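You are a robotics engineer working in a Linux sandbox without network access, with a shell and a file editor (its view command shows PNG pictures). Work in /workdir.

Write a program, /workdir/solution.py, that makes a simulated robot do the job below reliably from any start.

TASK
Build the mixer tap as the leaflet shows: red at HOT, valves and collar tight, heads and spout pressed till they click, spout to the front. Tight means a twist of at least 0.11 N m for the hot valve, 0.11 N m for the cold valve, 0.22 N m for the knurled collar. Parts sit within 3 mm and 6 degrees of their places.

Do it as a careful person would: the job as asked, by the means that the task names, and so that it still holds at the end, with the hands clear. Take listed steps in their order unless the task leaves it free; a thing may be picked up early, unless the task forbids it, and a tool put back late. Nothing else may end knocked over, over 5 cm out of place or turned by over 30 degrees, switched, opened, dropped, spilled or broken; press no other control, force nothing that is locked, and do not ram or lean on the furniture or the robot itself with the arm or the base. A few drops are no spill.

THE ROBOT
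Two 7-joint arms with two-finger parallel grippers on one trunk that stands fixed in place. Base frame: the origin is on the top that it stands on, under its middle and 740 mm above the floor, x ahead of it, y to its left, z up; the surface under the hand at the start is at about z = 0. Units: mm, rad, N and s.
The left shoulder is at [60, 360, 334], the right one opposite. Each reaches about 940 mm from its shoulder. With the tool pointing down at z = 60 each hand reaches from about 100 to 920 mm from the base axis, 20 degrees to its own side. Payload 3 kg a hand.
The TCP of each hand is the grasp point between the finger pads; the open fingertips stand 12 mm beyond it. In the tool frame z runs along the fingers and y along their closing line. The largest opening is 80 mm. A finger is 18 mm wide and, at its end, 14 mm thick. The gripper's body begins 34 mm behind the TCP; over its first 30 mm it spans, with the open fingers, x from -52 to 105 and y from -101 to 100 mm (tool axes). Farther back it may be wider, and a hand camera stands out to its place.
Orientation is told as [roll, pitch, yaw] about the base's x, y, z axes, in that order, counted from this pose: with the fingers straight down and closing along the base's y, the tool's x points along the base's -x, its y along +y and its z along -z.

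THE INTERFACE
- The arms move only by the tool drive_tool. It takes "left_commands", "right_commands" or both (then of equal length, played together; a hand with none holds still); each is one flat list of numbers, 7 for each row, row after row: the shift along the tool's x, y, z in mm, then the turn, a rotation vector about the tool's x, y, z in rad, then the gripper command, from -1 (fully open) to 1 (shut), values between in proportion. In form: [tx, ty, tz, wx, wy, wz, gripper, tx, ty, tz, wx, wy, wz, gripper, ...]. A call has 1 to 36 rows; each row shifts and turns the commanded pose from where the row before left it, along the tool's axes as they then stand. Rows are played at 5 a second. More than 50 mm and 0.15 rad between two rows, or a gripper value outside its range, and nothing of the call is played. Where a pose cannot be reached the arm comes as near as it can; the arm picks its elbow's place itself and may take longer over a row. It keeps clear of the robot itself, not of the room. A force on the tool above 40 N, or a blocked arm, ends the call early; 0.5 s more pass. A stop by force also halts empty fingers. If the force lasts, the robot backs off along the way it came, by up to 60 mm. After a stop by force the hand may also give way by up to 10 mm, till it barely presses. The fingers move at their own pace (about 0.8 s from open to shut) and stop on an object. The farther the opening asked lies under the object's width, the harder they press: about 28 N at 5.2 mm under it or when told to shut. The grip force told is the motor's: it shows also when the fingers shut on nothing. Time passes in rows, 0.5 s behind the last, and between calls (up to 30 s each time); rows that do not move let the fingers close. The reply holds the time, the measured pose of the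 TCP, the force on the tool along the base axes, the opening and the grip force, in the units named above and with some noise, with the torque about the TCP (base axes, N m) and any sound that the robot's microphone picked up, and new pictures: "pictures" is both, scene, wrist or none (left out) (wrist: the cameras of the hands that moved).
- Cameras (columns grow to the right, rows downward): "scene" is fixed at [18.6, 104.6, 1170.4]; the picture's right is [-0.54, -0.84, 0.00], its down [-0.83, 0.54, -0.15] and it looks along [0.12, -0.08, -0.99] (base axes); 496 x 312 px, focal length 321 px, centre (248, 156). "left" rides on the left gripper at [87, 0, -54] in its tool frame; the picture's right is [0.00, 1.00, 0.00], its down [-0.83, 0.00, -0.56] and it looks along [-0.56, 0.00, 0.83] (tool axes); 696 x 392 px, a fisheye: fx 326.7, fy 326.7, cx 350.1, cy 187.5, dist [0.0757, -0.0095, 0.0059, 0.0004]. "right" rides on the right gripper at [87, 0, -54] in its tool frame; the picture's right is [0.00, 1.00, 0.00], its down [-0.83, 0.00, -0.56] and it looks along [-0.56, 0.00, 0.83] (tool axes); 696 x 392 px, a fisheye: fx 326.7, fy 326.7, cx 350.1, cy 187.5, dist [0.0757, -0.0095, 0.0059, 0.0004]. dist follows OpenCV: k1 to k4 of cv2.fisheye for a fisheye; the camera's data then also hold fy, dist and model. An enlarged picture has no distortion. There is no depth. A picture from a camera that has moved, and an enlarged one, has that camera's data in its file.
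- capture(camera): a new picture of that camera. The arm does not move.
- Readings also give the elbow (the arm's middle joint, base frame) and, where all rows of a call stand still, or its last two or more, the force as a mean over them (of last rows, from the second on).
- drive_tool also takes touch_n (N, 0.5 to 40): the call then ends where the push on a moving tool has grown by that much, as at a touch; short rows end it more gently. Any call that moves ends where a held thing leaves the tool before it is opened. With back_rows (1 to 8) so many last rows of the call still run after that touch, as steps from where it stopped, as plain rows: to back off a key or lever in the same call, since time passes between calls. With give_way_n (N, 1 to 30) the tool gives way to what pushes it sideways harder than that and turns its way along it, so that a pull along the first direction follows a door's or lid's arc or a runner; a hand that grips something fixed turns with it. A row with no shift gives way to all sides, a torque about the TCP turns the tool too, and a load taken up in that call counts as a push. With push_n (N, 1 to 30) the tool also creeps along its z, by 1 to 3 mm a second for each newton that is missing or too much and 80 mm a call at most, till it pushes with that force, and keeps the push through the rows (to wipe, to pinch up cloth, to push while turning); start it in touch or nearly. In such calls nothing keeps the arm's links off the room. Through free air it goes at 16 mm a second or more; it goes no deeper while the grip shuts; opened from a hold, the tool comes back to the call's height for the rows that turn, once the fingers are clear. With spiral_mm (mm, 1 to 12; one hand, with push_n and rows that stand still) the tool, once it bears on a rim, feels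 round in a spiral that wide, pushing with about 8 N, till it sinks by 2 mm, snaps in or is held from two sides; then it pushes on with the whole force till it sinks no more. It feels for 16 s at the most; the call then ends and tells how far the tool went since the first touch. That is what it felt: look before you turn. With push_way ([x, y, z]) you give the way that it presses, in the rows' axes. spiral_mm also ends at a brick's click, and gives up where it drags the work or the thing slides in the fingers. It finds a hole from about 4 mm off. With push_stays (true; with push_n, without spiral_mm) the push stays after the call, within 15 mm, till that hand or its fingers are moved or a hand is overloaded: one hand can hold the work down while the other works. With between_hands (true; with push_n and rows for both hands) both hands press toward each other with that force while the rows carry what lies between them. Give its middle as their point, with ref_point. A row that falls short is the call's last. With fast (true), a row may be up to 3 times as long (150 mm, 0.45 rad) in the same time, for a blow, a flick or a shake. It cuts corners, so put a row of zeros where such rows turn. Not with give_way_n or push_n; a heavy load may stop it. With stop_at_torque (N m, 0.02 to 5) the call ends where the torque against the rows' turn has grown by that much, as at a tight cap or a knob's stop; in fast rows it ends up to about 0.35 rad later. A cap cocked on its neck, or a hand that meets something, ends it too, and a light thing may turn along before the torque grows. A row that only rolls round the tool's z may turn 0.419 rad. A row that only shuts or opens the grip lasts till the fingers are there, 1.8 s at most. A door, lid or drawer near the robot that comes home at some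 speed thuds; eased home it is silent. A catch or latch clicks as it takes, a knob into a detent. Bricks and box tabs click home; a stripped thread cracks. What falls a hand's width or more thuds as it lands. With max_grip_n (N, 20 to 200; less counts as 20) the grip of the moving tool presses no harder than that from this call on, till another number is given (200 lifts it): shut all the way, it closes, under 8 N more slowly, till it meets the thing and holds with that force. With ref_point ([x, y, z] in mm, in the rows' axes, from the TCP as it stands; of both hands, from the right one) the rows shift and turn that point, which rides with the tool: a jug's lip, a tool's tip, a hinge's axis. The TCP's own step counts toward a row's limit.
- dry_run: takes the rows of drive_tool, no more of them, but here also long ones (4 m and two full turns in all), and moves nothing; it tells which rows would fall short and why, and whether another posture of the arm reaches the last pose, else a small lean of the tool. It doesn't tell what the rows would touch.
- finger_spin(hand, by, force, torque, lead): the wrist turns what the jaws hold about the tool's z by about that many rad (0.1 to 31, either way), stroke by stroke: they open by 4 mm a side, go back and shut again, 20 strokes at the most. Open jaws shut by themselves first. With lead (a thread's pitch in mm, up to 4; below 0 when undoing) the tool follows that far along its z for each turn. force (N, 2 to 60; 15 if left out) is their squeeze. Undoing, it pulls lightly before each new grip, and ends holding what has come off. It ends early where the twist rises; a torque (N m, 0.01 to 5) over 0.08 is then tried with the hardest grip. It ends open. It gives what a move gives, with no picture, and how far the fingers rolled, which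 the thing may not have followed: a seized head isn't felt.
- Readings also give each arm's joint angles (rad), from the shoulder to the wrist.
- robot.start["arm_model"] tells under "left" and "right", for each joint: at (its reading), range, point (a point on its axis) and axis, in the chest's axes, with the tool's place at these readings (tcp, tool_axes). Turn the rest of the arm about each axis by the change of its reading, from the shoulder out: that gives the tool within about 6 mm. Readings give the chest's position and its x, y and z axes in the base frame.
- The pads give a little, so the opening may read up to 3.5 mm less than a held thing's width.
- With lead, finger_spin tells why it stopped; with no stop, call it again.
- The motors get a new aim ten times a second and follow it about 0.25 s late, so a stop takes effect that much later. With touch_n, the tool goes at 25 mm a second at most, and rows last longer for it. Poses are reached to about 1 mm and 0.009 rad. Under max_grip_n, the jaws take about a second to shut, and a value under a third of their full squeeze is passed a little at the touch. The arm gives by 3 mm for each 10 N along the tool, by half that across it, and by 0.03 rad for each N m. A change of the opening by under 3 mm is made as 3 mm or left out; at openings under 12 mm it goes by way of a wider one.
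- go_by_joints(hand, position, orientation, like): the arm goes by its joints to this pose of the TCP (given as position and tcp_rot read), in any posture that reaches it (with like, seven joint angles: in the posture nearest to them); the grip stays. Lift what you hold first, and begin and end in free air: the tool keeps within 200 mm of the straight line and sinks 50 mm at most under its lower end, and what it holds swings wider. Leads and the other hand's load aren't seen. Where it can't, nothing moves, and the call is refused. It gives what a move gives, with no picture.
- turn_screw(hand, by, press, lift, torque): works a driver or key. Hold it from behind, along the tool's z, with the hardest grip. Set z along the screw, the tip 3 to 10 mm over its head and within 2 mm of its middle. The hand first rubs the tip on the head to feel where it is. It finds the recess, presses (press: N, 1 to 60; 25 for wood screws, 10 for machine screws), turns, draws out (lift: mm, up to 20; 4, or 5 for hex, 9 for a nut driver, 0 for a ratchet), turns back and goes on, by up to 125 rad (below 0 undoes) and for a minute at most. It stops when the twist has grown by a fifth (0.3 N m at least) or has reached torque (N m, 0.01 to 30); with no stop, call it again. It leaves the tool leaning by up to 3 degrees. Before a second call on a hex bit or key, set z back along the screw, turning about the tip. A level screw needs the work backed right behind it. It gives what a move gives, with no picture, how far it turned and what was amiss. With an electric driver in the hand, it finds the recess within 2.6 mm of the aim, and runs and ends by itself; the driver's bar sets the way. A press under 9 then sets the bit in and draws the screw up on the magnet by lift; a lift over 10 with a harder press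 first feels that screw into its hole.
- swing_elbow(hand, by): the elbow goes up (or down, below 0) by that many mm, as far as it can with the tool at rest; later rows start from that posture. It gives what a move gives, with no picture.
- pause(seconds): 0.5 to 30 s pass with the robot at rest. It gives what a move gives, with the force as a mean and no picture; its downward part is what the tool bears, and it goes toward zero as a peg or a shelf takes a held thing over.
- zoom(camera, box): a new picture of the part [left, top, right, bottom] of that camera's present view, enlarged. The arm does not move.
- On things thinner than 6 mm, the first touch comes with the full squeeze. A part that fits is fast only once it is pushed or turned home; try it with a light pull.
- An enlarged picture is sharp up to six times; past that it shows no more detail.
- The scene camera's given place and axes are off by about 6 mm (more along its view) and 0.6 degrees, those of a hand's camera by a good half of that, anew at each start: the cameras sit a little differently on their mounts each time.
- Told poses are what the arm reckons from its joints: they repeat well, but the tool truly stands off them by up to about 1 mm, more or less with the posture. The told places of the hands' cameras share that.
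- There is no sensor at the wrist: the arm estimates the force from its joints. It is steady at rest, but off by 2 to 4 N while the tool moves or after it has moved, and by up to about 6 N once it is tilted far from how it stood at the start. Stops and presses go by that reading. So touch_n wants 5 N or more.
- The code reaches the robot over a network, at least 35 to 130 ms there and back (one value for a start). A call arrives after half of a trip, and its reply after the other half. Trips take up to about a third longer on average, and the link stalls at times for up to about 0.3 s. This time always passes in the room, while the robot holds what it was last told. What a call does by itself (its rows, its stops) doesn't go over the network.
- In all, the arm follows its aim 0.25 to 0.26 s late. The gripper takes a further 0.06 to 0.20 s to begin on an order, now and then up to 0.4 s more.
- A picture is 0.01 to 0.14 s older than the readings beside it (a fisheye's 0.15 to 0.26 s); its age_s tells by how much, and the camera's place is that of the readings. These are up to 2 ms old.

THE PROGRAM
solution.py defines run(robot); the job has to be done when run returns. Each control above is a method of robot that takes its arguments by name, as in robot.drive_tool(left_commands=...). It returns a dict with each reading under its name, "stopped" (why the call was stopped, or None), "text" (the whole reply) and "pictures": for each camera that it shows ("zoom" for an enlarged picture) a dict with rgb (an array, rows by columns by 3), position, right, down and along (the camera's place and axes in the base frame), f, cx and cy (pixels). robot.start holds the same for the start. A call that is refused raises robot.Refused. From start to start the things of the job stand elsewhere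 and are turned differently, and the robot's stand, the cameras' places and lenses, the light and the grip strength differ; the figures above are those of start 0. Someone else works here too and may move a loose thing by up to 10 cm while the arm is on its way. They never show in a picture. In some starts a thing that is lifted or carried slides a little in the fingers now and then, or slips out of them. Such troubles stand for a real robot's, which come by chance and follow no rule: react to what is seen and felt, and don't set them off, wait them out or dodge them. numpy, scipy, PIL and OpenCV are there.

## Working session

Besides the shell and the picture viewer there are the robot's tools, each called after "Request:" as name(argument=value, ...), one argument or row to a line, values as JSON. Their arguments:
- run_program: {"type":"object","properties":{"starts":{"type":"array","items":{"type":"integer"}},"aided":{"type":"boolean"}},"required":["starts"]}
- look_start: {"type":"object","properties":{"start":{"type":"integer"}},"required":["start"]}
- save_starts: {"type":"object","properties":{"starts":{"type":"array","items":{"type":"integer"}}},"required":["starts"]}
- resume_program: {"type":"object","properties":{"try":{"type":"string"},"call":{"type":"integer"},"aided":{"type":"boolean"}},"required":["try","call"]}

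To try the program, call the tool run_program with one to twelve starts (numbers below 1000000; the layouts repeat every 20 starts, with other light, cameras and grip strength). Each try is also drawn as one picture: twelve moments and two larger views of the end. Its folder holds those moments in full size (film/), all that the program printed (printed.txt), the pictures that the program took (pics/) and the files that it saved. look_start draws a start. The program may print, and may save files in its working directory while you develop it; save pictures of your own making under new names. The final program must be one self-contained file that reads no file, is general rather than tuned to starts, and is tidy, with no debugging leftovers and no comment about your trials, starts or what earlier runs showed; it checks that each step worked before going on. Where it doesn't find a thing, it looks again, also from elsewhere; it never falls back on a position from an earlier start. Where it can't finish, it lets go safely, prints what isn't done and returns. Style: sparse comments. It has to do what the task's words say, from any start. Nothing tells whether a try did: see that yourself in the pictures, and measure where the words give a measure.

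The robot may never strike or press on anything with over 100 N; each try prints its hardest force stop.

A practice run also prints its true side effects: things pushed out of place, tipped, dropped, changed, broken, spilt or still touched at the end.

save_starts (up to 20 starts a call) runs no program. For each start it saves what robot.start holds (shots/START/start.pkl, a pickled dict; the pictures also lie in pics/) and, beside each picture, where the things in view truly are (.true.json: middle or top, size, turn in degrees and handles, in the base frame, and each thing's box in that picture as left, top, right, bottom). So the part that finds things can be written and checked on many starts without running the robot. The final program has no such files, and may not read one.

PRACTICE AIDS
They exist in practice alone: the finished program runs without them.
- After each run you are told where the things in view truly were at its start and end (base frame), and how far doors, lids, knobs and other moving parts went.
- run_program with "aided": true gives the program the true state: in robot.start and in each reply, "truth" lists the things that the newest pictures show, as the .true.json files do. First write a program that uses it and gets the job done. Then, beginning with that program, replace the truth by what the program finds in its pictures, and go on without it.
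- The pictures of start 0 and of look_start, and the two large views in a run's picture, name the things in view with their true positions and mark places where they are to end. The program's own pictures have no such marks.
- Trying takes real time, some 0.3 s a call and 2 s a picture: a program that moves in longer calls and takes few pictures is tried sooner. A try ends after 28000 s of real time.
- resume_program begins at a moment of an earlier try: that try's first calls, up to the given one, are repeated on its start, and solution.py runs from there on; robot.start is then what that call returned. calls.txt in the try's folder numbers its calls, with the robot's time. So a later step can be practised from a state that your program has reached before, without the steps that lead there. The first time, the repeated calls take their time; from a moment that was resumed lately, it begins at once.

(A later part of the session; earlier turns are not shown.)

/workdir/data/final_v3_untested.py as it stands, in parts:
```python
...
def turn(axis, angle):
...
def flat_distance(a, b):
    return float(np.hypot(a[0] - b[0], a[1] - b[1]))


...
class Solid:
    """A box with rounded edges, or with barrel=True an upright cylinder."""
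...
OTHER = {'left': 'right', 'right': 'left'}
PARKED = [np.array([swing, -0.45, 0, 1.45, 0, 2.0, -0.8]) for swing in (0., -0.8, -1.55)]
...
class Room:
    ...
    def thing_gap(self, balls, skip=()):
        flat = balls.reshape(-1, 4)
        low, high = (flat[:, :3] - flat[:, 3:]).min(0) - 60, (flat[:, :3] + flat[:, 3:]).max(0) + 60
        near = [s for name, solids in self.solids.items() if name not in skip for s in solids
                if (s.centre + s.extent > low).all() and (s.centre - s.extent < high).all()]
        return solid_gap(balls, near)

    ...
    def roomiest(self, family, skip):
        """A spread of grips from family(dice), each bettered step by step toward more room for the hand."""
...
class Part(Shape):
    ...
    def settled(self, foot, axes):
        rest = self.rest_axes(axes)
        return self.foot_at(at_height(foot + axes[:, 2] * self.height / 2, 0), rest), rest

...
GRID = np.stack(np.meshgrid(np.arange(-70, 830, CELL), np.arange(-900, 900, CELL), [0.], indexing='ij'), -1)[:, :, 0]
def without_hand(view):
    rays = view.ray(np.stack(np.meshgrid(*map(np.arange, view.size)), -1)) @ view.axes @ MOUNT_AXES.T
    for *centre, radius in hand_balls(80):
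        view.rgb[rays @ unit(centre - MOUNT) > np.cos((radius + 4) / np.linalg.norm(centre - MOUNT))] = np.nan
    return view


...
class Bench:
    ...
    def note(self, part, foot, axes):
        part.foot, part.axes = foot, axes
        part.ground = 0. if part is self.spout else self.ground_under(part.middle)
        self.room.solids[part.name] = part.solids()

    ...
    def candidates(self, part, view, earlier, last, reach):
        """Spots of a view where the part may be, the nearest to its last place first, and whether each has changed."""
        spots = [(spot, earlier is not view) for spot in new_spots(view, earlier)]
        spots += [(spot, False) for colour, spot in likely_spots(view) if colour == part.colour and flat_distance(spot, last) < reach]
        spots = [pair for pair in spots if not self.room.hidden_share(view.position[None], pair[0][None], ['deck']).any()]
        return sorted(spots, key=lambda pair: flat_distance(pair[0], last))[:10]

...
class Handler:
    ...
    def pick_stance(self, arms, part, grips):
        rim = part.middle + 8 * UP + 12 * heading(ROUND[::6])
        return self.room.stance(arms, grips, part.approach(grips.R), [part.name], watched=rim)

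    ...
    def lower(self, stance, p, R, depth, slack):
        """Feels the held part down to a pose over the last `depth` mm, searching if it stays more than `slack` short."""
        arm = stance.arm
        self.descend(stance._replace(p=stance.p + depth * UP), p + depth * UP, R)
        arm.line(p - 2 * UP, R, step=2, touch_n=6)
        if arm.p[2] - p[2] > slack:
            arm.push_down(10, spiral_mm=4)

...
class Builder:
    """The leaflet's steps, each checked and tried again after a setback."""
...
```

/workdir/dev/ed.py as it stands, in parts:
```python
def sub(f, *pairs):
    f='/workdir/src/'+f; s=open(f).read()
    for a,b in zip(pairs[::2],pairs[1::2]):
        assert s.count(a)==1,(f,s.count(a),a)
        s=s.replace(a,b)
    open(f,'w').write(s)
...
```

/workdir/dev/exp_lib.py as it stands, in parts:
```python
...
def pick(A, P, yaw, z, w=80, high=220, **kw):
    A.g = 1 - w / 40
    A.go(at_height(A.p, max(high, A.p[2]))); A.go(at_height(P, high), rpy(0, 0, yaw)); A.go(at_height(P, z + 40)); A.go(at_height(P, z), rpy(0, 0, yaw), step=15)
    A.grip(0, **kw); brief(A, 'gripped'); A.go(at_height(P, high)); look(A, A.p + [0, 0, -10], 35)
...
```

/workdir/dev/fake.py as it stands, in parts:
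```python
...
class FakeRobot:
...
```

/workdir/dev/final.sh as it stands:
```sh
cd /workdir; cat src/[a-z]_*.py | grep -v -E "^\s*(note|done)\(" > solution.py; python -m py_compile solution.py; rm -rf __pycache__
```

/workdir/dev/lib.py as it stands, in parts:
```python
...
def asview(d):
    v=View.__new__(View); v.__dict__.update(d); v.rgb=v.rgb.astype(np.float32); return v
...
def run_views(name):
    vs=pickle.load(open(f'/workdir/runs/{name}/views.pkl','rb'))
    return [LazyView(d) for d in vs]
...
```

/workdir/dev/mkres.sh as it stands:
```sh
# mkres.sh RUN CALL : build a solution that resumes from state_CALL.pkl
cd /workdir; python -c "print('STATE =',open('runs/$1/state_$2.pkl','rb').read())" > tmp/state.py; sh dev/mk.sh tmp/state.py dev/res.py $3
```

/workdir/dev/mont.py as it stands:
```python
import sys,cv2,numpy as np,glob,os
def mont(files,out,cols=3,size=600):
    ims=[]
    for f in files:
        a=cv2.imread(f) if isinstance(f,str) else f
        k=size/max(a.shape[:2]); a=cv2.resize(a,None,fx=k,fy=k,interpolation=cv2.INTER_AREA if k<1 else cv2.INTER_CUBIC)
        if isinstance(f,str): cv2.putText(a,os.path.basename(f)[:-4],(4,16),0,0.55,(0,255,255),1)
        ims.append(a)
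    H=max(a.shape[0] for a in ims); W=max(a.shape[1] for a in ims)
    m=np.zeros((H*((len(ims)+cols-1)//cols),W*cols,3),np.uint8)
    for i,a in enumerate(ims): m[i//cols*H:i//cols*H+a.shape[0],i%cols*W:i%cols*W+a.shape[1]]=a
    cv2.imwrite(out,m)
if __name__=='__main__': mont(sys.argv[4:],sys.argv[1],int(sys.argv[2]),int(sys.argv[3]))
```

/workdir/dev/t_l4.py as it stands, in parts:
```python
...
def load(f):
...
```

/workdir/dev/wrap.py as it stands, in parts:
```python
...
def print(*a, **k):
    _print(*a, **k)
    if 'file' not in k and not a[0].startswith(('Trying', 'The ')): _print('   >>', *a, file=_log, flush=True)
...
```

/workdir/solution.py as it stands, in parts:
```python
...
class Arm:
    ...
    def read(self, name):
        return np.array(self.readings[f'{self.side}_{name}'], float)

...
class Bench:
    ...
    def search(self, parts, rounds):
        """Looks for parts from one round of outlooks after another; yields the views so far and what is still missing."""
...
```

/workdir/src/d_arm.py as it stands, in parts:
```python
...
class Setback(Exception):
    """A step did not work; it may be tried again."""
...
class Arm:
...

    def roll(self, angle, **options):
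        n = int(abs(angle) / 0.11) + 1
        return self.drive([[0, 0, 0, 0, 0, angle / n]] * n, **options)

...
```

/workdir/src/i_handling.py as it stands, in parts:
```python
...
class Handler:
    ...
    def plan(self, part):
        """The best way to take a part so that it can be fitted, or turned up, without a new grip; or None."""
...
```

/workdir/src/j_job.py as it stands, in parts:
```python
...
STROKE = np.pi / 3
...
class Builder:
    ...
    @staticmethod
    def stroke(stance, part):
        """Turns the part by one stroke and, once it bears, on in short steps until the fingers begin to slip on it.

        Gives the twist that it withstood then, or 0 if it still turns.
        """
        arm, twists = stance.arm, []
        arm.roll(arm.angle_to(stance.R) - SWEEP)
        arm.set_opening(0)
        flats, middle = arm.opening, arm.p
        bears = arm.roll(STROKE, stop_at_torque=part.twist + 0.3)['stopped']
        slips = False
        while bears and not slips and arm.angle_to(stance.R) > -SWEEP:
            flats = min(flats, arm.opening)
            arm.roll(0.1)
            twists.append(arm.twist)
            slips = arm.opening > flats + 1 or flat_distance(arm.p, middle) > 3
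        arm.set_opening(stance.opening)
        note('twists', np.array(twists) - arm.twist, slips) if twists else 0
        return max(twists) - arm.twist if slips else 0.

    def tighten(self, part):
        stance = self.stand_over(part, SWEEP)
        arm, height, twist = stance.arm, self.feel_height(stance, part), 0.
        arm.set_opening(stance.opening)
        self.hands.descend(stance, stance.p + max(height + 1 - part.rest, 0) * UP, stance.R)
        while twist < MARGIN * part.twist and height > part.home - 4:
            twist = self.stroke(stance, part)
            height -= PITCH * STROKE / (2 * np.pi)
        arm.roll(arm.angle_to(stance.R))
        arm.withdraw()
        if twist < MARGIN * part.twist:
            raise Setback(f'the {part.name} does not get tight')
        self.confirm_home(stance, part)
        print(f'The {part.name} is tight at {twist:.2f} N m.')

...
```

View /workdir/tmp/a.png

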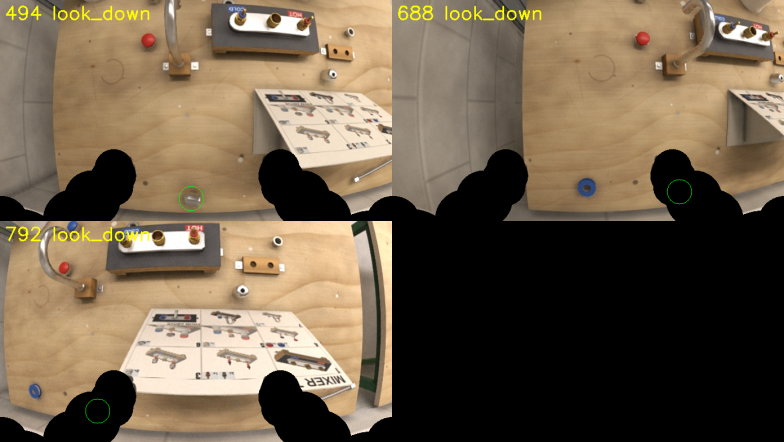

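```bash
cd /workdir/dev; cat res.py; ls ../runs/065_start134/*.pkl; sed -n 1,200p ../src/i_handling.py
```

```text
def _resumed_build(self):
    import pickle
    st = pickle.loads(STATE)
    parts = {p.name: p for p in self.undone}
    for n, (f, a) in st['parts'].items(): parts[n].foot, parts[n].axes = f, a
    for arm in self.arms: arm.mount, arm.mount_axes = st['mounts'][arm.side]
    self.room.solids = {k: [Solid(*s) for s in v] for k, v in st['solids'].items()}
    b = self.bench; b.centre, b.axes, b.block = st['bench']; b.bare = np.kron(st['bare'], np.ones((20, 20), bool))[:GRID.shape[0], :GRID.shape[1]]
    b.loose = [parts[n] for n in st['loose']]; self.undone = [parts[n] for n in st['undone']]
    for part in list(self.undone): self.persist(self.fit, part)
Builder.build = _resumed_build
_init = Builder.__init__
def _resumed_init(self, robot):
    robot.start['pictures'] = {s: robot.robot.capture(camera=s)['pictures'][s] for s in OTHER}; robot.n += 2
    _init(self, robot)
Builder.__init__ = _resumed_init
../runs/065_start134/state_1528.pkl
../runs/065_start134/state_1535.pkl
../runs/065_start134/state_1542.pkl
../runs/065_start134/state_1549.pkl
../runs/065_start134/state_2089.pkl
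../runs/065_start134/state_228.pkl
../runs/065_start134/state_2621.pkl
../runs/065_start134/state_270.pkl
../runs/065_start134/state_3159.pkl
../runs/065_start134/state_3165.pkl
../runs/065_start134/state_3171.pkl
../runs/065_start134/state_3711.pkl
../runs/065_start134/state_416.pkl
../runs/065_start134/state_4244.pkl
../runs/065_start134/state_441.pkl
../runs/065_start134/state_4790.pkl
../runs/065_start134/state_4793.pkl
../runs/065_start134/state_4796.pkl
../runs/065_start134/state_4799.pkl
../runs/065_start134/state_96.pkl
../runs/065_start134/state_996.pkl
../runs/065_start134/views.pkl


# ---------------------------------------------------------------- fetching

SWIVEL = np.array([0, 0.7, -0.7])
Plan = namedtuple('Plan', 'merit pick')
Push = namedtuple('Push', 'stance stroke shift')


class Handler:
    """Takes parts from the bench and brings them over their places."""

    def __init__(self, room, bench):
        self.room, self.bench, self.arms = room, bench, list(room.arms.values())

    def pick_stance(self, arms, part, grips):
        rim = part.middle + 8 * UP + 12 * heading(ROUND[::6])
        return self.room.stance(arms, grips, part.approach(grips.R), [part.name], watched=rim)

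    def place_stance(self, arm, load):
        part = load.part
        yaws, penalty = (np.pi + SWIVEL, 2.5 * abs(SWIVEL)) if isinstance(part, Spout) else (ROUND[::2], 0)
        grips = load.grips(self.bench.seat(part.seat) + part.rest * UP, self.bench.axes @ turn(2, yaws), part.width + 14, penalty)
        return self.room.stance([arm], grips, (part.entry + 48 - part.rest) * UP, [part.name, 'seats'])

    def plan(self, part):
        """The best way to take a part so that it can be fitted, or turned up, without a new grip; or None."""
        best = None
        for grips in part.grips():
            for arm in self.arms:
                hopeless = best is not None and -grips.penalty[0] < best.merit
                pick = None if hopeless else self.pick_stance([arm], part, grips)
                place = pick and (pick._replace(merit=0.) if part.toppled else self.place_stance(arm, Load(part, pick.p, pick.R)))
                if place and (best is None or pick.merit + place.merit > best.merit):
                    best = Plan(pick.merit + place.merit, pick)
        return best

    def look_closely(self, arm, part):
        view, expected = arm.view_of(part, part.foot, part.axes), copy(part)
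        for _ in range(3):
            score, foot, axes = part.match(view, part.middle) if part.toppled else part.refit(view)
            note('look', part.name, score, foot, foot - part.foot, axes[:, 0], axes[:, 2])
            if score < (0.45 if part.toppled else part.least_score):
                raise Missing(part, 'is not where it was')
            shift = flat_distance(foot, part.foot)
            self.bench.note(part, foot, axes)
            if shift < 3.5:
                break
        if flat_distance(part.middle, expected.middle) > 8 or np.linalg.norm(part.axes - expected.axes) > 0.6:
            raise Setback(f'the {part.name} has moved')

    def descend(self, stance, p, R):
        """Goes down to a pose near the stance's own, feeling for anything in the way."""
        arm, hover = stance.arm, p + stance.hover - stance.p
        with self.room.trying(stance):
            arm.reach(hover, R)
            if not arm.in_reach(p, R, step=40):
                raise Setback(f'the {arm.side} arm falls short')
            arm.way_out = hover
            for point in np.linspace(hover, p, 2 if self.room.link_gap(arm) > 70 else 7)[1:]:
                if arm.line(point, R, step=5, touch_n=10)['stopped'] or np.linalg.norm(arm.p - point) > 4:
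                    raise Setback(f'the {arm.side} hand met something')
                if self.room.link_gap(arm) < 10:
                    raise Setback(f'the {arm.side} arm swings too near to something')
        arm.settle(p, R)

    def come_over(self, part, stance):
        """Takes up a stance over the part and gives its pose, corrected by a close look."""
        arm, hold = stance.arm, Load(part, stance.p, stance.R)
        arm.set_opening(stance.opening)
        self.room.take_up(stance)
        with self.room.trying(stance):
            self.look_closely(arm, part)
            p, R = hold.tool_pose(part.foot, part.axes)
            if self.room.thing_gap(placed(arm.tool(), p, R), [part.name]) < 0:
                raise Setback(f'no room at the {part.name}')
        return p, R

    def take(self, part, stance):
        arm = stance.arm
        self.descend(stance, *self.come_over(part, stance))
        arm.set_opening(0)
        if arm.opening < 5:
            raise Missing(part, 'was not between the fingers')
        arm.load = Load(part, arm.p, arm.R)
        arm.load.centre()
        arm.load.width, arm.load.origin = arm.opening, stance
        del self.room.solids[part.name]
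        resting = part.foot, part.axes
        try:
            self.lift(arm)
        except Setback:
            if arm.load:
                self.let_go(arm)
                self.bench.note(part, *resting)
            raise
        arm.way_out[2] = max(arm.way_out[2], arm.p[2])
        arm.withdraw()
        self.check_hold(arm)
        return arm

    def lift(self, arm):
        part = arm.load.part
        top = arm.p[2] + part.lift
        if isinstance(part, Spout) and part.stands:
            self.ease_out(arm, arm.p[2] + 40)
        arm.reach(at_height(arm.p, top), arm.R, step=4, touch_n=20)

    @staticmethod
    def ease_out(arm, top):
        """The spout catches on its block's rim, so it is drawn out with a yielding hand."""
        for nudge in ((-2, 0), (-2, 0), (0, 2), (2, -4), (2, 2)):
            arm.line(arm.p + arm.load.part.axes[:, :2] @ nudge, arm.R)
            if not arm.line(at_height(arm.p, top), arm.R, step=2, touch_n=18, give_way_n=2)['stopped']:
                return
            arm.line(arm.p - UP, arm.R)
        raise Setback('the spout sticks in its block')

    def look_from_aside(self, arm):
        """How the held spout sits in the fingers, as the other hand's camera sees it."""
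        load, other, middle = arm.load, self.room.arms[OTHER[arm.side]], arm.p - 95 * UP
        yaws, tilts = ROUND.repeat(2), np.resize([-0.5, -0.25], 2 * len(ROUND))
        tools = turn(2, yaws) @ TOOL_DOWN @ turn(1, tilts)
        sights = tools @ MOUNT_AXES[:, 2]
        grips = grips_at(middle - 340 * sights - tools @ MOUNT, yaws, tilts, 80, 5 - 5 * abs(sights @ arm.R[:, 1]))
        stance = required(self.room.stance([other], grips, 0 * UP), 'no view of the held spout')
        self.room.take_up(stance)
        other.set_opening(80)
        view = other.close_up(middle, 140)
        self.room.park(other)
        return best_fit([load.look(arm, view, SLID_PLAY, NARROWING), load.hung(arm.R).look(arm, view, HUNG_PLAY, NARROWING)])

    def check_hold(self, arm):
        load, part = arm.load, arm.load.part
        if part.toppled:
            return
        score, foot, axes = load.look(arm, arm.view_of(part, arm.p + arm.R @ load.foot, arm.R @ load.axes), part.play)
        note('hold', score, foot - load.foot, Rotation.from_matrix(axes @ load.axes.T).as_rotvec() * 57.3, truly(arm))
        shift = np.linalg.norm(foot - load.foot)
        doubtful = score < (0.72 if shift > 6 else 0.55)
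        if isinstance(part, Spout) and (doubtful or part.hides_stem(foot, axes) or part.hides_stem(load.foot, load.axes)):
            score, foot, axes = self.look_from_aside(arm)
            note('aside', score, foot - load.foot, Rotation.from_matrix(axes @ load.axes.T).as_rotvec() * 57.3)
        if score > 0.42 and (isinstance(part, Spout) or shift > 2):
            load.foot, load.axes = foot, axes
            note('updated', truly(arm))

    def let_go(self, arm):
        load, arm.load = arm.load, None
        self.bench.note(load.part, arm.p + arm.R @ load.foot, arm.R @ load.axes)
        arm.set_opening(min(arm.opening + 16, 80))
        if isinstance(load.part, Spout) and load.part.stands:
            arm.way_out = arm.p + load.part.approach(arm.R) / 2
        arm.withdraw()

    def free_spots(self, part, count):
        """Bare spots of the bench in easy reach, picked at random, each with a penalty for being far or cramped."""
        spots = self.room.random.choice(GRID[self.bench.bare & (abs(GRID[..., 0] - 410) < 160) & (abs(GRID[..., 1]) < 640)], count)
        room = self.room.thing_gap(np.column_stack([spots + 110 * UP, np.full(count, 110.)])[:, None], [part.name])
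        penalty = np.maximum(30 - room, 0) / 30 + np.linalg.norm(spots - part.foot, axis=1) / 900
        return spots[room > 10], penalty[room > 10]

    def spare_place(self, arm, load):
        """A stance in which to put a part down where it can be taken well; or None. A toppled one gets a quarter turn."""
        part = load.part
        hand = part.axes @ load.axes.T
        for least, angle in product(np.linspace(-1.5, -5, 8), (1.57, 1.35, 0) if part.toppled else (0,)):
            pose = hand @ turn(1, np.copysign(angle, -hand[2, 0])) @ load.axes if angle else part.rest_axes(part.axes)
            spots, penalty = self.free_spots(part, 120)
            axes = turn(2, self.room.random.choice(ROUND, len(spots))) @ pose
            grips = load.grips(part.foot_at(spots + 4 * UP, axes), axes, 80, penalty + 1.5 * (part.toppled and not angle))
            stance = self.room.stance([arm], grips, HOVER * UP, [part.name])
            if stance and stance.merit > least:
                moved = copy(part)
                moved.foot, moved.axes, moved.ground = *part.settled(stance.p + stance.R @ load.foot, stance.R @ load.axes), 0.
                plan = self.room.thing_gap(placed(part.balls(), moved.foot, moved.axes), [part.name]) > 15 and self.plan(moved)
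                if plan and plan.merit > max(least, -2.4):
                    return stance
        return None

    def lower(self, stance, p, R, depth, slack):
        """Feels the held part down to a pose over the last `depth` mm, searching if it stays more than `slack` short."""
        arm = stance.arm
        self.descend(stance._replace(p=stance.p + depth * UP), p + depth * UP, R)
        arm.line(p - 2 * UP, R, step=2, touch_n=6)
        if arm.p[2] - p[2] > slack:
            arm.push_down(10, spiral_mm=4)

    def put_down(self, stance):
        part = stance.arm.load.part
        self.room.take_up(stance)
        self.lower(stance, stance.p - 6 * UP, stance.R, 32, np.inf)
        self.let_go(stance.arm)
        self.bench.note(part, *part.settled(part.foot, part.axes))

    def put_back(self, arm):
        part, stance = arm.load.part, arm.load.origin
        self.room.travel(arm, stance.posture)
        self.check_hold(arm)
        p, R = arm.load.tool_pose(part.foot, part.axes)
```

```bash
cd /workdir/dev; cat > t_far2.py <<'E'
from lib import *
from fake import *
print([n for n in dir() if n.lower().startswith(('fake','builder','load_','state'))])
E
cat fake.py | head -50
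```

```text
from lib import *
class FakeRobot:
    Refused=RuntimeError
    def __init__(s,i): s.start=pickle.load(open(f'/workdir/shots/{i}/start.pkl','rb'))
def world(i):
    robot=FakeRobot(i); rd=dict(robot.start); arms={s:Arm(robot,s,rd) for s in OTHER}
    for s in OTHER: rd[s+'_joint angles']=PARKED[0]
    room=Room(arms); V,Z,T=survey_data(i)
    T0=json.load(open(f'/workdir/shots/{i}/pics/000_scene.true.json'))['things']
    lf=[x for x in T0 if x['name']=='leaflet'][0]; la=np.radians(lf['yaw']+90); le=at_height(lf['centre'],0)-96.5*heading(la)
    sp=[x for x in T if 'swan' in x['name']][0]['centre']; tap=np.array([sp[0]-42,sp[1]+250,0.])
    parts=[Valve('hot valve',HOT,'red'),Valve('cold valve',COLD,'blue'),Shroud('shroud 1',HOT),Shroud('shroud 2',COLD),Head('hot tap head',HOT,'red'),Head('cold tap head',COLD,'blue'),Bush('spout bush',0),Collar('knurled collar',0),Spout('spout',0)]
    b=Bench(room,parts); b.set_fittings((tap,0.),(tap+[40,290,0],0.),(tap+[103,-250,0],0.),(le,la))
    sh=[x for x in T if x['name']=='valve shroud']
    for p in parts[:-1]:
        x=sh.pop() if isinstance(p,Shroud) else [x for x in T if x['name']==p.name][0]
        if x['tilt']>45:
            fits=[p.identify(v,v.project(np.array(x['centre']))) for v in Z if v.thing['name']==p.name]
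            _,f,a=max(fits,key=lambda f:f[0]); b.note(p,at_height(x['centre'],11.3)-29*a[:,2],a)
        else: b.note(p,at_height(x['centre'],x['foot_top_z'][0]),np.eye(3))
    b.note(parts[-1],tap+[103,-250,3],turn(2,np.pi))
    return room,b,parts
```

```bash
cd /workdir/dev; cat > /tmp/e.py <<'E'
from ed import *
sub('h_bench',
'''        """Spots of a view where the part may be, the nearest to its last place first, and whether each has changed."""
''','''        """Spots of a view where the part may be, the likeliest first, and whether each has changed."""
        def unlikeliness(spot, changed):
            return flat_distance(spot, last) + 500 * (not changed and self.room.thing_gap(np.array([[*spot, 25.]])) < 0)

''',
'''        return sorted(spots, key=lambda pair: flat_distance(pair[0], last))[:10]''',
'''        return sorted(spots, key=lambda pair: unlikeliness(*pair))[:10]''')
E
cat ed.py | head -20; PYTHONPATH=. python /tmp/e.py
cat > t_far2.py <<'E'
from fake import *
def state(run,call,i=14):
    st=pickle.load(open(f'/workdir/runs/{run}/state_{call}.pkl','rb'))
    B=Builder(FakeRobot(i))
    for s in OTHER: B.arms[0].readings[s+'_joint angles']=PARKED[0]
    parts={p.name:p for p in B.undone}
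    for n,(f,a) in st['parts'].items(): parts[n].foot,parts[n].axes=f,a
    B.room.solids={k:[Solid(*s) for s in v] for k,v in st['solids'].items()}
    b=B.bench; b.centre,b.axes,b.block=st['bench']; b.bare=np.kron(st['bare'],np.ones((20,20),bool))[:GRID.shape[0],:GRID.shape[1]]
    b.loose=[parts[n] for n in st['loose']]
    return B,parts
if __name__=='__main__':
    B,parts=state('065_start134',441)
    v=[v for v in run_views('065_start134') if v.call==494][0]
    v=without_hand(asview({**v.__dict__,'rgb':v.rgb}))
    p=parts['hot shroud']
    print(p.foot)
    for s,c in B.bench.candidates(p,v,v,p.foot,np.inf): print(s,c)
    import time
    for yaw in np.arange(0,6.2,0.785):
        ax=turn(2,yaw)@turn(1,np.pi/2)
        B.bench.note(p,*p.settled(np.array([770,-19,18.])-22*ax[:,2],ax)); t=time.time()
        pl=B.hands.plan(p); print(round(yaw,2),pl and (round(pl.merit,2),pl.pick.arm.side),round(time.time()-t,1))
E
python t_far2.py; sed -n 200,330p ../src/i_handling.py
```

```text
def sub(f, *pairs):
    f='/workdir/src/'+f; s=open(f).read()
    for a,b in zip(pairs[::2],pairs[1::2]):
        assert s.count(a)==1,(f,s.count(a),a)
        s=s.replace(a,b)
    open(f,'w').write(s)
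def between(f,a,b,new):
    f='/workdir/src/'+f; s=open(f).read(); assert s.count(a)==1,(f,s.count(a),a)
    i=s.index(a); j=s.index(b,i+1) if b else len(s)
    open(f,'w').write(s[:i]+new+s[j:])
[461.31 -31.71 133.87]
[412. -24.  30.] False
[412. -72.  30.] False
[348.  88.  30.] False
[ 320. -130.   30.] False
[334. 128.  15.] False
[ 294. -150.   30.] False
[348. 152.  30.] False
[246.  40.  15.] False
[644. 128.  15.] False
[ 658. -194.   15.] False
0.0 None 0.0
0.78 None 0.0
1.57 None 0.0
2.36 None 0.0
3.14 (np.float64(-0.14), 'right') 0.0
3.92 None 0.0
4.71 None 0.0
5.5 None 0.0
        p, R = arm.load.tool_pose(part.foot, part.axes)
        self.lower(stance, p, R, max(part.lift, 32), 10)
        if arm.p[2] - p[2] > 25:
            raise Setback(f'the {part.name} does not go back to its place')
        self.let_go(arm)

    def put_away(self, arm):
        part = arm.load.part
        spare = None if isinstance(part, Spout) and part.stands else self.spare_place(arm, arm.load)
        if spare:
            self.put_down(spare)
        else:
            self.put_back(arm)

    def move_out(self, part, pick):
        """Puts the part down at a free spot, if this hold allows it."""
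        note('move_out', part.name, pick.merit)
        spare = self.spare_place(pick.arm, Load(part, pick.p, pick.R))
        if spare:
            arm = self.take(part, pick)
            self.put_down(self.spare_place(arm, arm.load) or spare)
        else:
            self.room.failed.append(pick)

    def openness(self, part, shift):
        """How far a part would stand from the tall things around it after a shift."""
        above = np.array([[[*(part.middle + shift + 60 * UP), 0.]]])
        return np.log(np.clip(self.room.hand_room(above, [part.name]), 0, 90) + 15).sum()

    def push_plan(self, part, arm, load):
        """A stance with the held spout's stem behind a part, the stroke from there and the part's shift; or None."""
        shifts = sorted(np.vstack([length * heading(ROUND[::2]) for length in (0, 30, 55, 80)]), key=lambda s: -self.openness(part, s))
        body, shares = placed(part.balls(), part.foot, part.axes), np.linspace(0, 1, 7)[:, None, None]
        skip = [part.name, load.part.name]
        for shift in takewhile(any, shifts):
            gaps = self.room.thing_gap(body + shares * [*shift, 0], skip)
            if gaps.min() < min(gaps[0], 0) - 1:
                continue
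            behind = unit(shift) * ((body[:, 3] + (part.middle - body[:, :3]) @ unit(shift)).max() + 17)
            stroke, leans = shift + 8 * unit(shift), self.room.random.uniform(-0.3, 0.3, (10 * len(ROUND), 3)) * [1, 1, 0]
            grips = load.grips(at_height(part.middle - behind, part.ground + 8), rotation(leans) @ turn(2, ROUND.repeat(10)),
                               load.part.width + 14, np.linalg.norm(leans, axis=1))
            tools = placed(np.vstack([hand_balls(grips.opening[0]), load.balls()]), grips.p, grips.R)
            clear = np.min(self.room.hand_room(tools[:, None] + shares * [*stroke, 0], skip), (0, 2)) > 1
            stance = clear.any() and self.room.stance([arm], Grips(*(values[clear] for values in grips)), HOVER * UP, skip)
            if stance:
                return Push(stance, stroke, shift)
        return None

    def push_out(self, part):
        """Slides a part that no hand can get at toward open bench, with the spout's stem as a longer finger."""
        spout = self.bench.spout
        holds = spout.grips() if spout is not part and spout.stands and spout.name in self.room.solids else []
        picks = filter(None, (self.pick_stance([arm], spout, grips) for grips in holds for arm in self.arms))
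        plans = [(pick, self.push_plan(part, pick.arm, Load(spout, pick.p, pick.R))) for pick in picks]
        plans = [Plan(pick.merit + push.stance.merit + 5 * self.openness(part, push.shift), pick._replace(parking=push.stance.parking))
                 for pick, push in plans if push]
        if not plans:
            raise Missing(part, 'is out of reach')
        arm = self.take(spout, best_fit(plans).pick)
        stance, stroke, shift = required(self.push_plan(part, arm, arm.load), f'no room behind the {part.name}')
        note('push', part.name, stance.merit, shift)
        self.room.take_up(stance)
        del self.room.solids[part.name]
        self.descend(stance, stance.p, stance.R)
        arm.line(stance.p + stroke, stance.R, step=4, touch_n=10)
        arm.way_out = arm.p + HOVER * UP - 5 * unit(shift)
        arm.withdraw()
        part.foot = part.foot + shift
        self.put_back(arm)
        self.bench.find_again(part)

    def fetch(self, part):
        """Takes a part, after setting it on its foot or moving it out of a corner if need be."""
        for attempt in range(9):
            plan = self.plan(part)
            note('=====', part.name, plan and plan.merit)
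            merit = plan.merit if plan else -np.inf
            cornered = merit < -2.5 and not (isinstance(part, Spout) and part.stands)
            pick = cornered and self.pick_stance(self.arms, part, self.room.roomiest(part.awkward_grips, [part.name]))
            if pick and pick.merit > merit + 1.5:
                self.move_out(part, pick)
            elif plan and part.toppled:
                self.move_out(part, plan.pick)
            elif plan:
                return self.take(part, plan.pick)
            elif attempt % 3 == 2:
                self.push_out(part)
        raise Missing(part, 'cannot be taken upright')

    def bring(self, arm):
        """Carries the held part over its seat."""
        stance = required(self.place_stance(arm, arm.load), f'the {arm.load.part.name} cannot be brought to its seat')
        self.room.take_up(stance)
        upright = stance.R @ arm.load.axes
        self.check_hold(arm)
        return stance, uprightTraceback (most recent call last):
  File "/tmp/e.py", line 2, in <module>
    sub('h_bench',
    ~~~^^^^^^^^^^^
    '''        """Spots of a view where the part may be, the nearest to its last place first, and whether each has changed."""
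    ^^^^^^^^^^^^^^^^^^^^^^^^^^^^^^^^^^^^^^^^^^^^^^^^^^^^^^^^^^^^^^^^^^^^^^^^^^^^^^^^^^^^^^^^^^^^^^^^^^^^^^^^^^^^^^^^^^^^^^^^^^
    ...<5 lines>...
    '''        return sorted(spots, key=lambda pair: flat_distance(pair[0], last))[:10]''',
    ^^^^^^^^^^^^^^^^^^^^^^^^^^^^^^^^^^^^^^^^^^^^^^^^^^^^^^^^^^^^^^^^^^^^^^^^^^^^^^^^^^^^^^^
    '''        return sorted(spots, key=lambda pair: unlikeliness(*pair))[:10]''')
    ^^^^^^^^^^^^^^^^^^^^^^^^^^^^^^^^^^^^^^^^^^^^^^^^^^^^^^^^^^^^^^^^^^^^^^^^^^^^^^
  File "/workdir/dev/ed.py", line 2, in sub
    f='/workdir/src/'+f; s=open(f).read()
                           ~~~~^^^
FileNotFoundError: [Errno 2] No such file or directory: '/workdir/src/h_bench'
```

```bash
cd /workdir/dev; sed -i "s/'h_bench'/'h_bench.py'/" /tmp/e.py; PYTHONPATH=. python /tmp/e.py; cat >> t_far2.py <<'E'
        pk=B.hands.pick_stance(B.arms,p,B.room.roomiest(p.awkward_grips,[p.name])); print('   awkward',pk and round(pk.merit,2),round(time.time()-t,1))
E
python t_far2.py
```

```text
[461.31 -31.71 133.87]
[644. 128.  15.] False
[ 658. -194.   15.] False
[ 622. -258.   15.] False
[644. 182.  15.] False
[ 714. -170.   15.] False
[776. -18.  15.] False
[728. 180.  15.] False
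[ 772. -198.   15.] False
[412. -24.  30.] False
[412. -72.  30.] False
0.0 None 0.0
   awkward -0.49 1.4
0.78 None 0.0
   awkward -1.64 1.6
1.57 None 0.0
   awkward -0.78 1.3
2.36 None 0.0
   awkward -1.72 1.4
3.14 (np.float64(-0.14), 'right') 0.1
   awkward -0.49 1.4
3.92 None 0.0
   awkward -1.66 1.3
4.71 None 0.0
   awkward -0.79 1.5
5.5 None 0.0
   awkward -1.69 1.4
```

```bash
cd /workdir/dev; cat > /tmp/e.py <<'E'
from ed import *
sub('h_bench.py',
'''            return flat_distance(spot, last) + 500 * (not changed and self.room.thing_gap(np.array([[*spot, 25.]])) < 0)
''','''            known = not changed and self.room.thing_gap(np.array([[*spot, 25.]])) < 0
            return flat_distance(spot, last) * (6 if known else 1)
''')
sub('d_arm.py',
'''    def roll(self, angle, **options):
        n = int(abs(angle) / 0.11) + 1
''','''    def roll(self, angle, step=0.11, **options):
        n = int(abs(angle) / step) + 1
''')
sub('j_job.py',
'''    def stroke(stance, part):''','''    def stroke(stance, part, step):''',
'''        bears = arm.roll(STROKE, stop_at_torque=part.twist + 0.3)['stopped']
''','''        bears = arm.roll(STROKE, step, stop_at_torque=part.twist + 0.3)['stopped']
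        if abs(arm.p[2] - middle[2]) > 4:
            raise Setback(f'the hand was pushed off the {part.name}')
''',
'''            twist = self.stroke(stance, part)
''','''            twist = self.stroke(stance, part, 0.11 if height > part.home + 2 else 0.06)
''')
E
PYTHONPATH=. python /tmp/e.py; python t_far2.py | head -8; grep -n "back_off" -A6 ../src/j_job.py | head -8; cd ..; sh dev/mkres.sh 065_start134 441
```

```text
[461.31 -31.71 133.87]
[644. 128.  15.] False
[ 658. -194.   15.] False
[ 622. -258.   15.] False
[644. 182.  15.] False
[ 714. -170.   15.] False
[412. -24.  30.] False
[776. -18.  15.] False
150:    def back_off(self):
151-        for arm in self.arms:
152-            if arm.load is None and arm.asked_opening < 5:
153-                arm.set_opening(min(arm.opening + 14, 80))
154-            arm.withdraw()
155-
156-    def persist(self, step, *part):
--
```

Request:
resume_program(
  try="065_start134",
  call=441,
  aided=true,
)

```text
start 134: the program ran to its end; ended at 2659 s after 1128 calls; force stops 0; side effects: none; picture: runs/067_start134/film.png
truly, at the start (base frame, mm): valve shroud middle [401.0, 421.0, 22.0], turned 81.0 degrees; valve shroud middle [197.0, 425.0, 22.0], turned -98.0 degrees; spout bush middle [236.0, 546.0, 13.0], turned -168.0 degrees; hot valve middle [315.0, 518.0, 33.0], turned -90.0 degrees; hot tap head middle [304.0, -143.0, 16.0], turned -105.0 degrees; cold valve middle [395.0, 359.0, 11.0], turned -113.0 degrees; cold tap head middle [149.0, -135.0, 16.0], turned -72.0 degrees; knurled collar middle [187.0, 96.0, 10.0], turned -81.0 degrees; swan neck spout middle [317.0, -50.0, 115.0], turned -90.0 degrees; leaflet middle [546.0, 373.0, 133.0], turned -91.0 degrees
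truly, at the end (base frame, mm): valve shroud middle [275.0, 110.0, 104.0], turned 36.0 degrees; valve shroud middle [276.0, 291.0, 104.0], turned 23.0 degrees; spout bush middle [275.0, 200.0, 102.0], turned -20.0 degrees; hot valve middle [275.0, 290.0, 113.0], turned -75.0 degrees; hot tap head middle [275.0, 290.0, 143.0], turned -30.0 degrees; cold valve middle [275.0, 110.0, 113.0], turned -29.0 degrees; cold tap head middle [275.0, 110.0, 143.0], turned -117.0 degrees; knurled collar middle [275.0, 200.0, 109.0], turned 52.0 degrees; swan neck spout middle [216.0, 200.0, 195.0], turned -90.0 degrees
Trying again: the hot shroud slipped out of the fingers.
The collar is tight at 0.90 N m.
```

```bash
cd /workdir; grep -E "^   # " runs/067_start134/log.txt | head -50 | cut -c1-170; grep -E "twists" runs/067_start134/log.txt
```

```text
   # seen [776. -18.  15.] 0.72 [775.08   1.8   20.4 ] [-0.26 -0.97  0.  ] False
   # seen [415.47 -52.34  50.  ] 0.52 [416.8  -66.32  55.4 ] [-1.  0.  0.] False
   # seen [281.92 170.15  96.  ] 0.5 [262.73 165.78 101.4 ] [0.99 0.13 0.  ] False
   # seen [280.88 247.6   96.  ] 0.5 [307.59 239.48  98.89] [-0.88  0.    0.48] False
   # seen [344.93 427.22  33.  ] 0.56 [352.25 443.23  38.4 ] [-1.  0.  0.] False
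   # seen [346.92 466.98  33.  ] 0.58 [352.28 444.17  38.4 ] [-1.  0.  0.] False
   # seen [276.99 254.13  96.  ] 0.55 [262.23 250.89 101.4 ] [0.99 0.13 0.  ] False
   # seen [346.92 452.28  33.  ] 0.53 [351.85 455.05  38.4 ] [-1.  0.  0.] False
   # seen [317.1  462.22  33.  ] 0.51 [344.77 455.42  35.89] [-0.88  0.    0.48] False
   # ===== hot shroud None
   # move_out hot shroud -0.8
   # look hot shroud 0.83 [774.25   1.2   20.4 ] [-0.84 -0.61  0.  ] [-0. -0. -1.] [-0.26 -0.97  0.  ]
   # SETBACK the hot shroud slipped out of the fingers
   # seen [ 690. -242.   15.] 0.78 [ 701.35 -217.74   20.4 ] [-1.  0.  0.] False
   # ===== hot shroud -0.09
   # move_out hot shroud -0.09
   # look hot shroud 0.85 [ 701.33 -218.54   20.4 ] [-0.01 -0.8   0.  ] [-0.  0. -1.] [-1.  0.  0.]
   # ===== hot shroud -0.36
   # look hot shroud 0.99 [ 531.28 -234.66    0.  ] [-0.46 -0.08  0.  ] [1. 0. 0.] [0. 0. 1.]
   # hold 0.9 [ 0.28 -0.06 -0.43] [ 0.04 -0.29 -0.16] TRUE off [0.3 0.2 0.2] tilt 0 vs 0
   # hold 0.99 [ 0.28  0.01 -0.32] [-0.02 -1.06  0.07] TRUE off [-0.  -0.  -0.2] tilt 1 vs 0
   # short [0.6  0.86 0.3 ]
   # DONE hot shroud [275.9 291.1  82.3] ([276.0, 291.0, 104.0], 23.0, 0, [82.0, 125.0])
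   # ===== cold shroud -0.81
   # look cold shroud 0.76 [400.67 420.76   0.  ] [-0.07 -0.35  0.  ] [1. 0. 0.] [0. 0. 1.]
   # hold 0.88 [ 0.69 -0.23 -1.11] [ 0.28 -0.64  0.21] TRUE off [ 0.5  0.1 -0.6] tilt 0 vs 0
   # hold 1.0 [ 0.72 -0.2  -1.09] [ 0.38 -0.58 -0.19] TRUE off [-0.  -0.4 -0.4] tilt 0 vs 0
   # short [ 0.32 -0.45  0.  ]
   # DONE cold shroud [275.39 109.74  82.  ] ([275.0, 110.0, 104.0], 36.0, 0, [82.0, 125.0])
   # ===== hot head -0.97
   # look hot head 0.98 [ 304.5  -142.73    0.  ] [ 0.51 -0.23  0.  ] [1. 0. 0.] [0. 0. 1.]
   # hold 0.75 [-0.16 -0.03 -0.42] [ 0.02 -0.05 -0.05] TRUE off [ 0.7 -0.  -0.1] tilt 0 vs 0
   # hold 0.8 [-0.35 -0.04 -0.28] [ 0.06 -0.05  0.02] TRUE off [-0.5  0.1 -0.4] tilt 0 vs 0
   # short [ 0.03  0.05 10.4 ]
   # DONE hot head [275.11 290.15 126.6 ] ([275.0, 290.0, 143.0], -30.0, 1, [126.0, 159.0])
   # ===== cold head -0.63
   # look cold head 0.94 [ 148.98 -135.39    0.  ] [ 0.22 -0.61  0.  ] [1. 0. 0.] [0. 0. 1.]
   # hold 0.77 [-0.55 -0.1  -0.34] [ 0.19 -0.42  0.1 ] TRUE off [ 0.4  0.3 -0.7] tilt 0 vs 0
   # hold 0.76 [-0.17 -0.   -0.38] [ 0.04 -0.06  0.  ] TRUE off [ 0.  -0.1 -0.2] tilt 0 vs 0
   # short [ 0.18 -0.27  9.  ]
   # DONE cold head [274.9  110.01 126.1 ] ([275.0, 110.0, 143.0], -117.0, 0, [126.0, 159.0])
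   # ===== bush -1.7
   # look bush 0.58 [235.7  545.43   0.  ] [-0.14 -0.58  0.  ] [1. 0. 0.] [0. 0. 1.]
   # hold 0.75 [ 0.25 -0.15 -0.34] [ 0.08  0.13 -0.04] TRUE off [ 0.1 -0.1 -0.3] tilt 0 vs 0
   # hold 0.79 [ 0.14 -0.1  -0.21] [ 0.39  0.14 -0.11] TRUE off [-0.4 -0.1 -0.6] tilt 0 vs 0
   # aim 0.59 [275.01 200.41   0.  ] [-0.11  0.22  0.  ]
   # short [ 0.48 -0.1  -0.3 ]
   # felt bush 90.7
   # DONE bush [275.13 200.19  90.7 ] ([275.0, 200.0, 103.0], -19.0, 0, [90.0, 115.0])
   # ===== collar -1.43
   # twists [0.9  0.69] True
```

```bash
cd /workdir; sh dev/final.sh; wc -l solution.py; grep -n -E "truly|^\s*note\(|open\(|pickle|truth|done\(" solution.py; python -m pyflakes solution.py 2>/dev/null | head; python -c "import ast;ast.parse(open('solution.py').read())"; awk 'length>140' solution.py | wc -l; grep -n "#" solution.py | cut -c1-170; sed -n 1,40p solution.py
```

```text
2116 solution.py
5
53:# ---------------------------------------------------------------- the arms' geometry
60:# Balls (x, y, z, radius) that cover each link, in its own axes.
174:# ---------------------------------------------------------------- pictures
178:# Edges of the finger on the tool's +y side, y counted from its pad; the first six outline the dark pad.
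357:# ---------------------------------------------------------------- moving
523:# ---------------------------------------------------------------- planning
528:STRAY_TOP = 45.  # A part that was moved unseen may stand anywhere.
741:# ---------------------------------------------------------------- the parts
1250:# ---------------------------------------------------------------- the bench from above
1411:# ---------------------------------------------------------------- knowing the bench
1638:# ---------------------------------------------------------------- fetching
1927:# ---------------------------------------------------------------- building
"""Builds the mixer tap: valves, shrouds, heads, bush, collar, spout."""
from collections import namedtuple
from contextlib import contextmanager
from copy import copy
from itertools import product, takewhile

import cv2
import numpy as np
from scipy.ndimage import map_coordinates
from scipy.optimize import least_squares
from scipy.spatial.transform import Rotation

UP = np.array([0., 0., 1.])
TOOL_DOWN = np.diag([-1., 1., -1.])


def unit(v):
    return v / (np.linalg.norm(v, axis=-1, keepdims=True) + 1e-12)


def wrap(angle, middle=0., period=2 * np.pi):
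    return (angle - middle + period / 2) % period - period / 2 + middle


def heading(angle):
    angle = np.asarray(angle, float)
    return np.stack([np.cos(angle), np.sin(angle), 0 * angle], -1)


def turn(axis, angle):
    angle = np.asarray(angle, float)
    i, j = (axis + 1) % 3, (axis + 2) % 3
    R = np.zeros(angle.shape + (3, 3))
    R[..., axis, axis] = 1
    R[..., i, i] = R[..., j, j] = np.cos(angle)
    R[..., j, i] = np.sin(angle)
    R[..., i, j] = -np.sin(angle)
    return R
```

```bash
cd /workdir; cp solution.py data/final_v3.py; python - <<'E'
import ast,re
s=open('solution.py').read(); t=ast.parse(s)
names=[n.name for n in ast.walk(t) if isinstance(n,(ast.FunctionDef,ast.ClassDef))]+[x.id for n in t.body if isinstance(n,ast.Assign) for g in n.targets for x in ast.walk(g) if isinstance(x,ast.Name)]
print('unused:',[n for n in set(names) if len(re.findall(r'\b'+n+r'\b',s))<2])
for n in ast.walk(t):
    if isinstance(n,(ast.FunctionDef,ast.ClassDef)) and ast.get_docstring(n) and re.search(r'start|trial|run |earlier run|seen in',ast.get_docstring(n)): print(n.name,ast.get_docstring(n))
E
awk 'length>140 {print NR": "length}' solution.py
```

```text
unused: []
chain The best run of neighbouring postures through points: (merit, postures, parking of the other arm).
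611: 142
677: 142
926: 142
1048: 142
1136: 141
```

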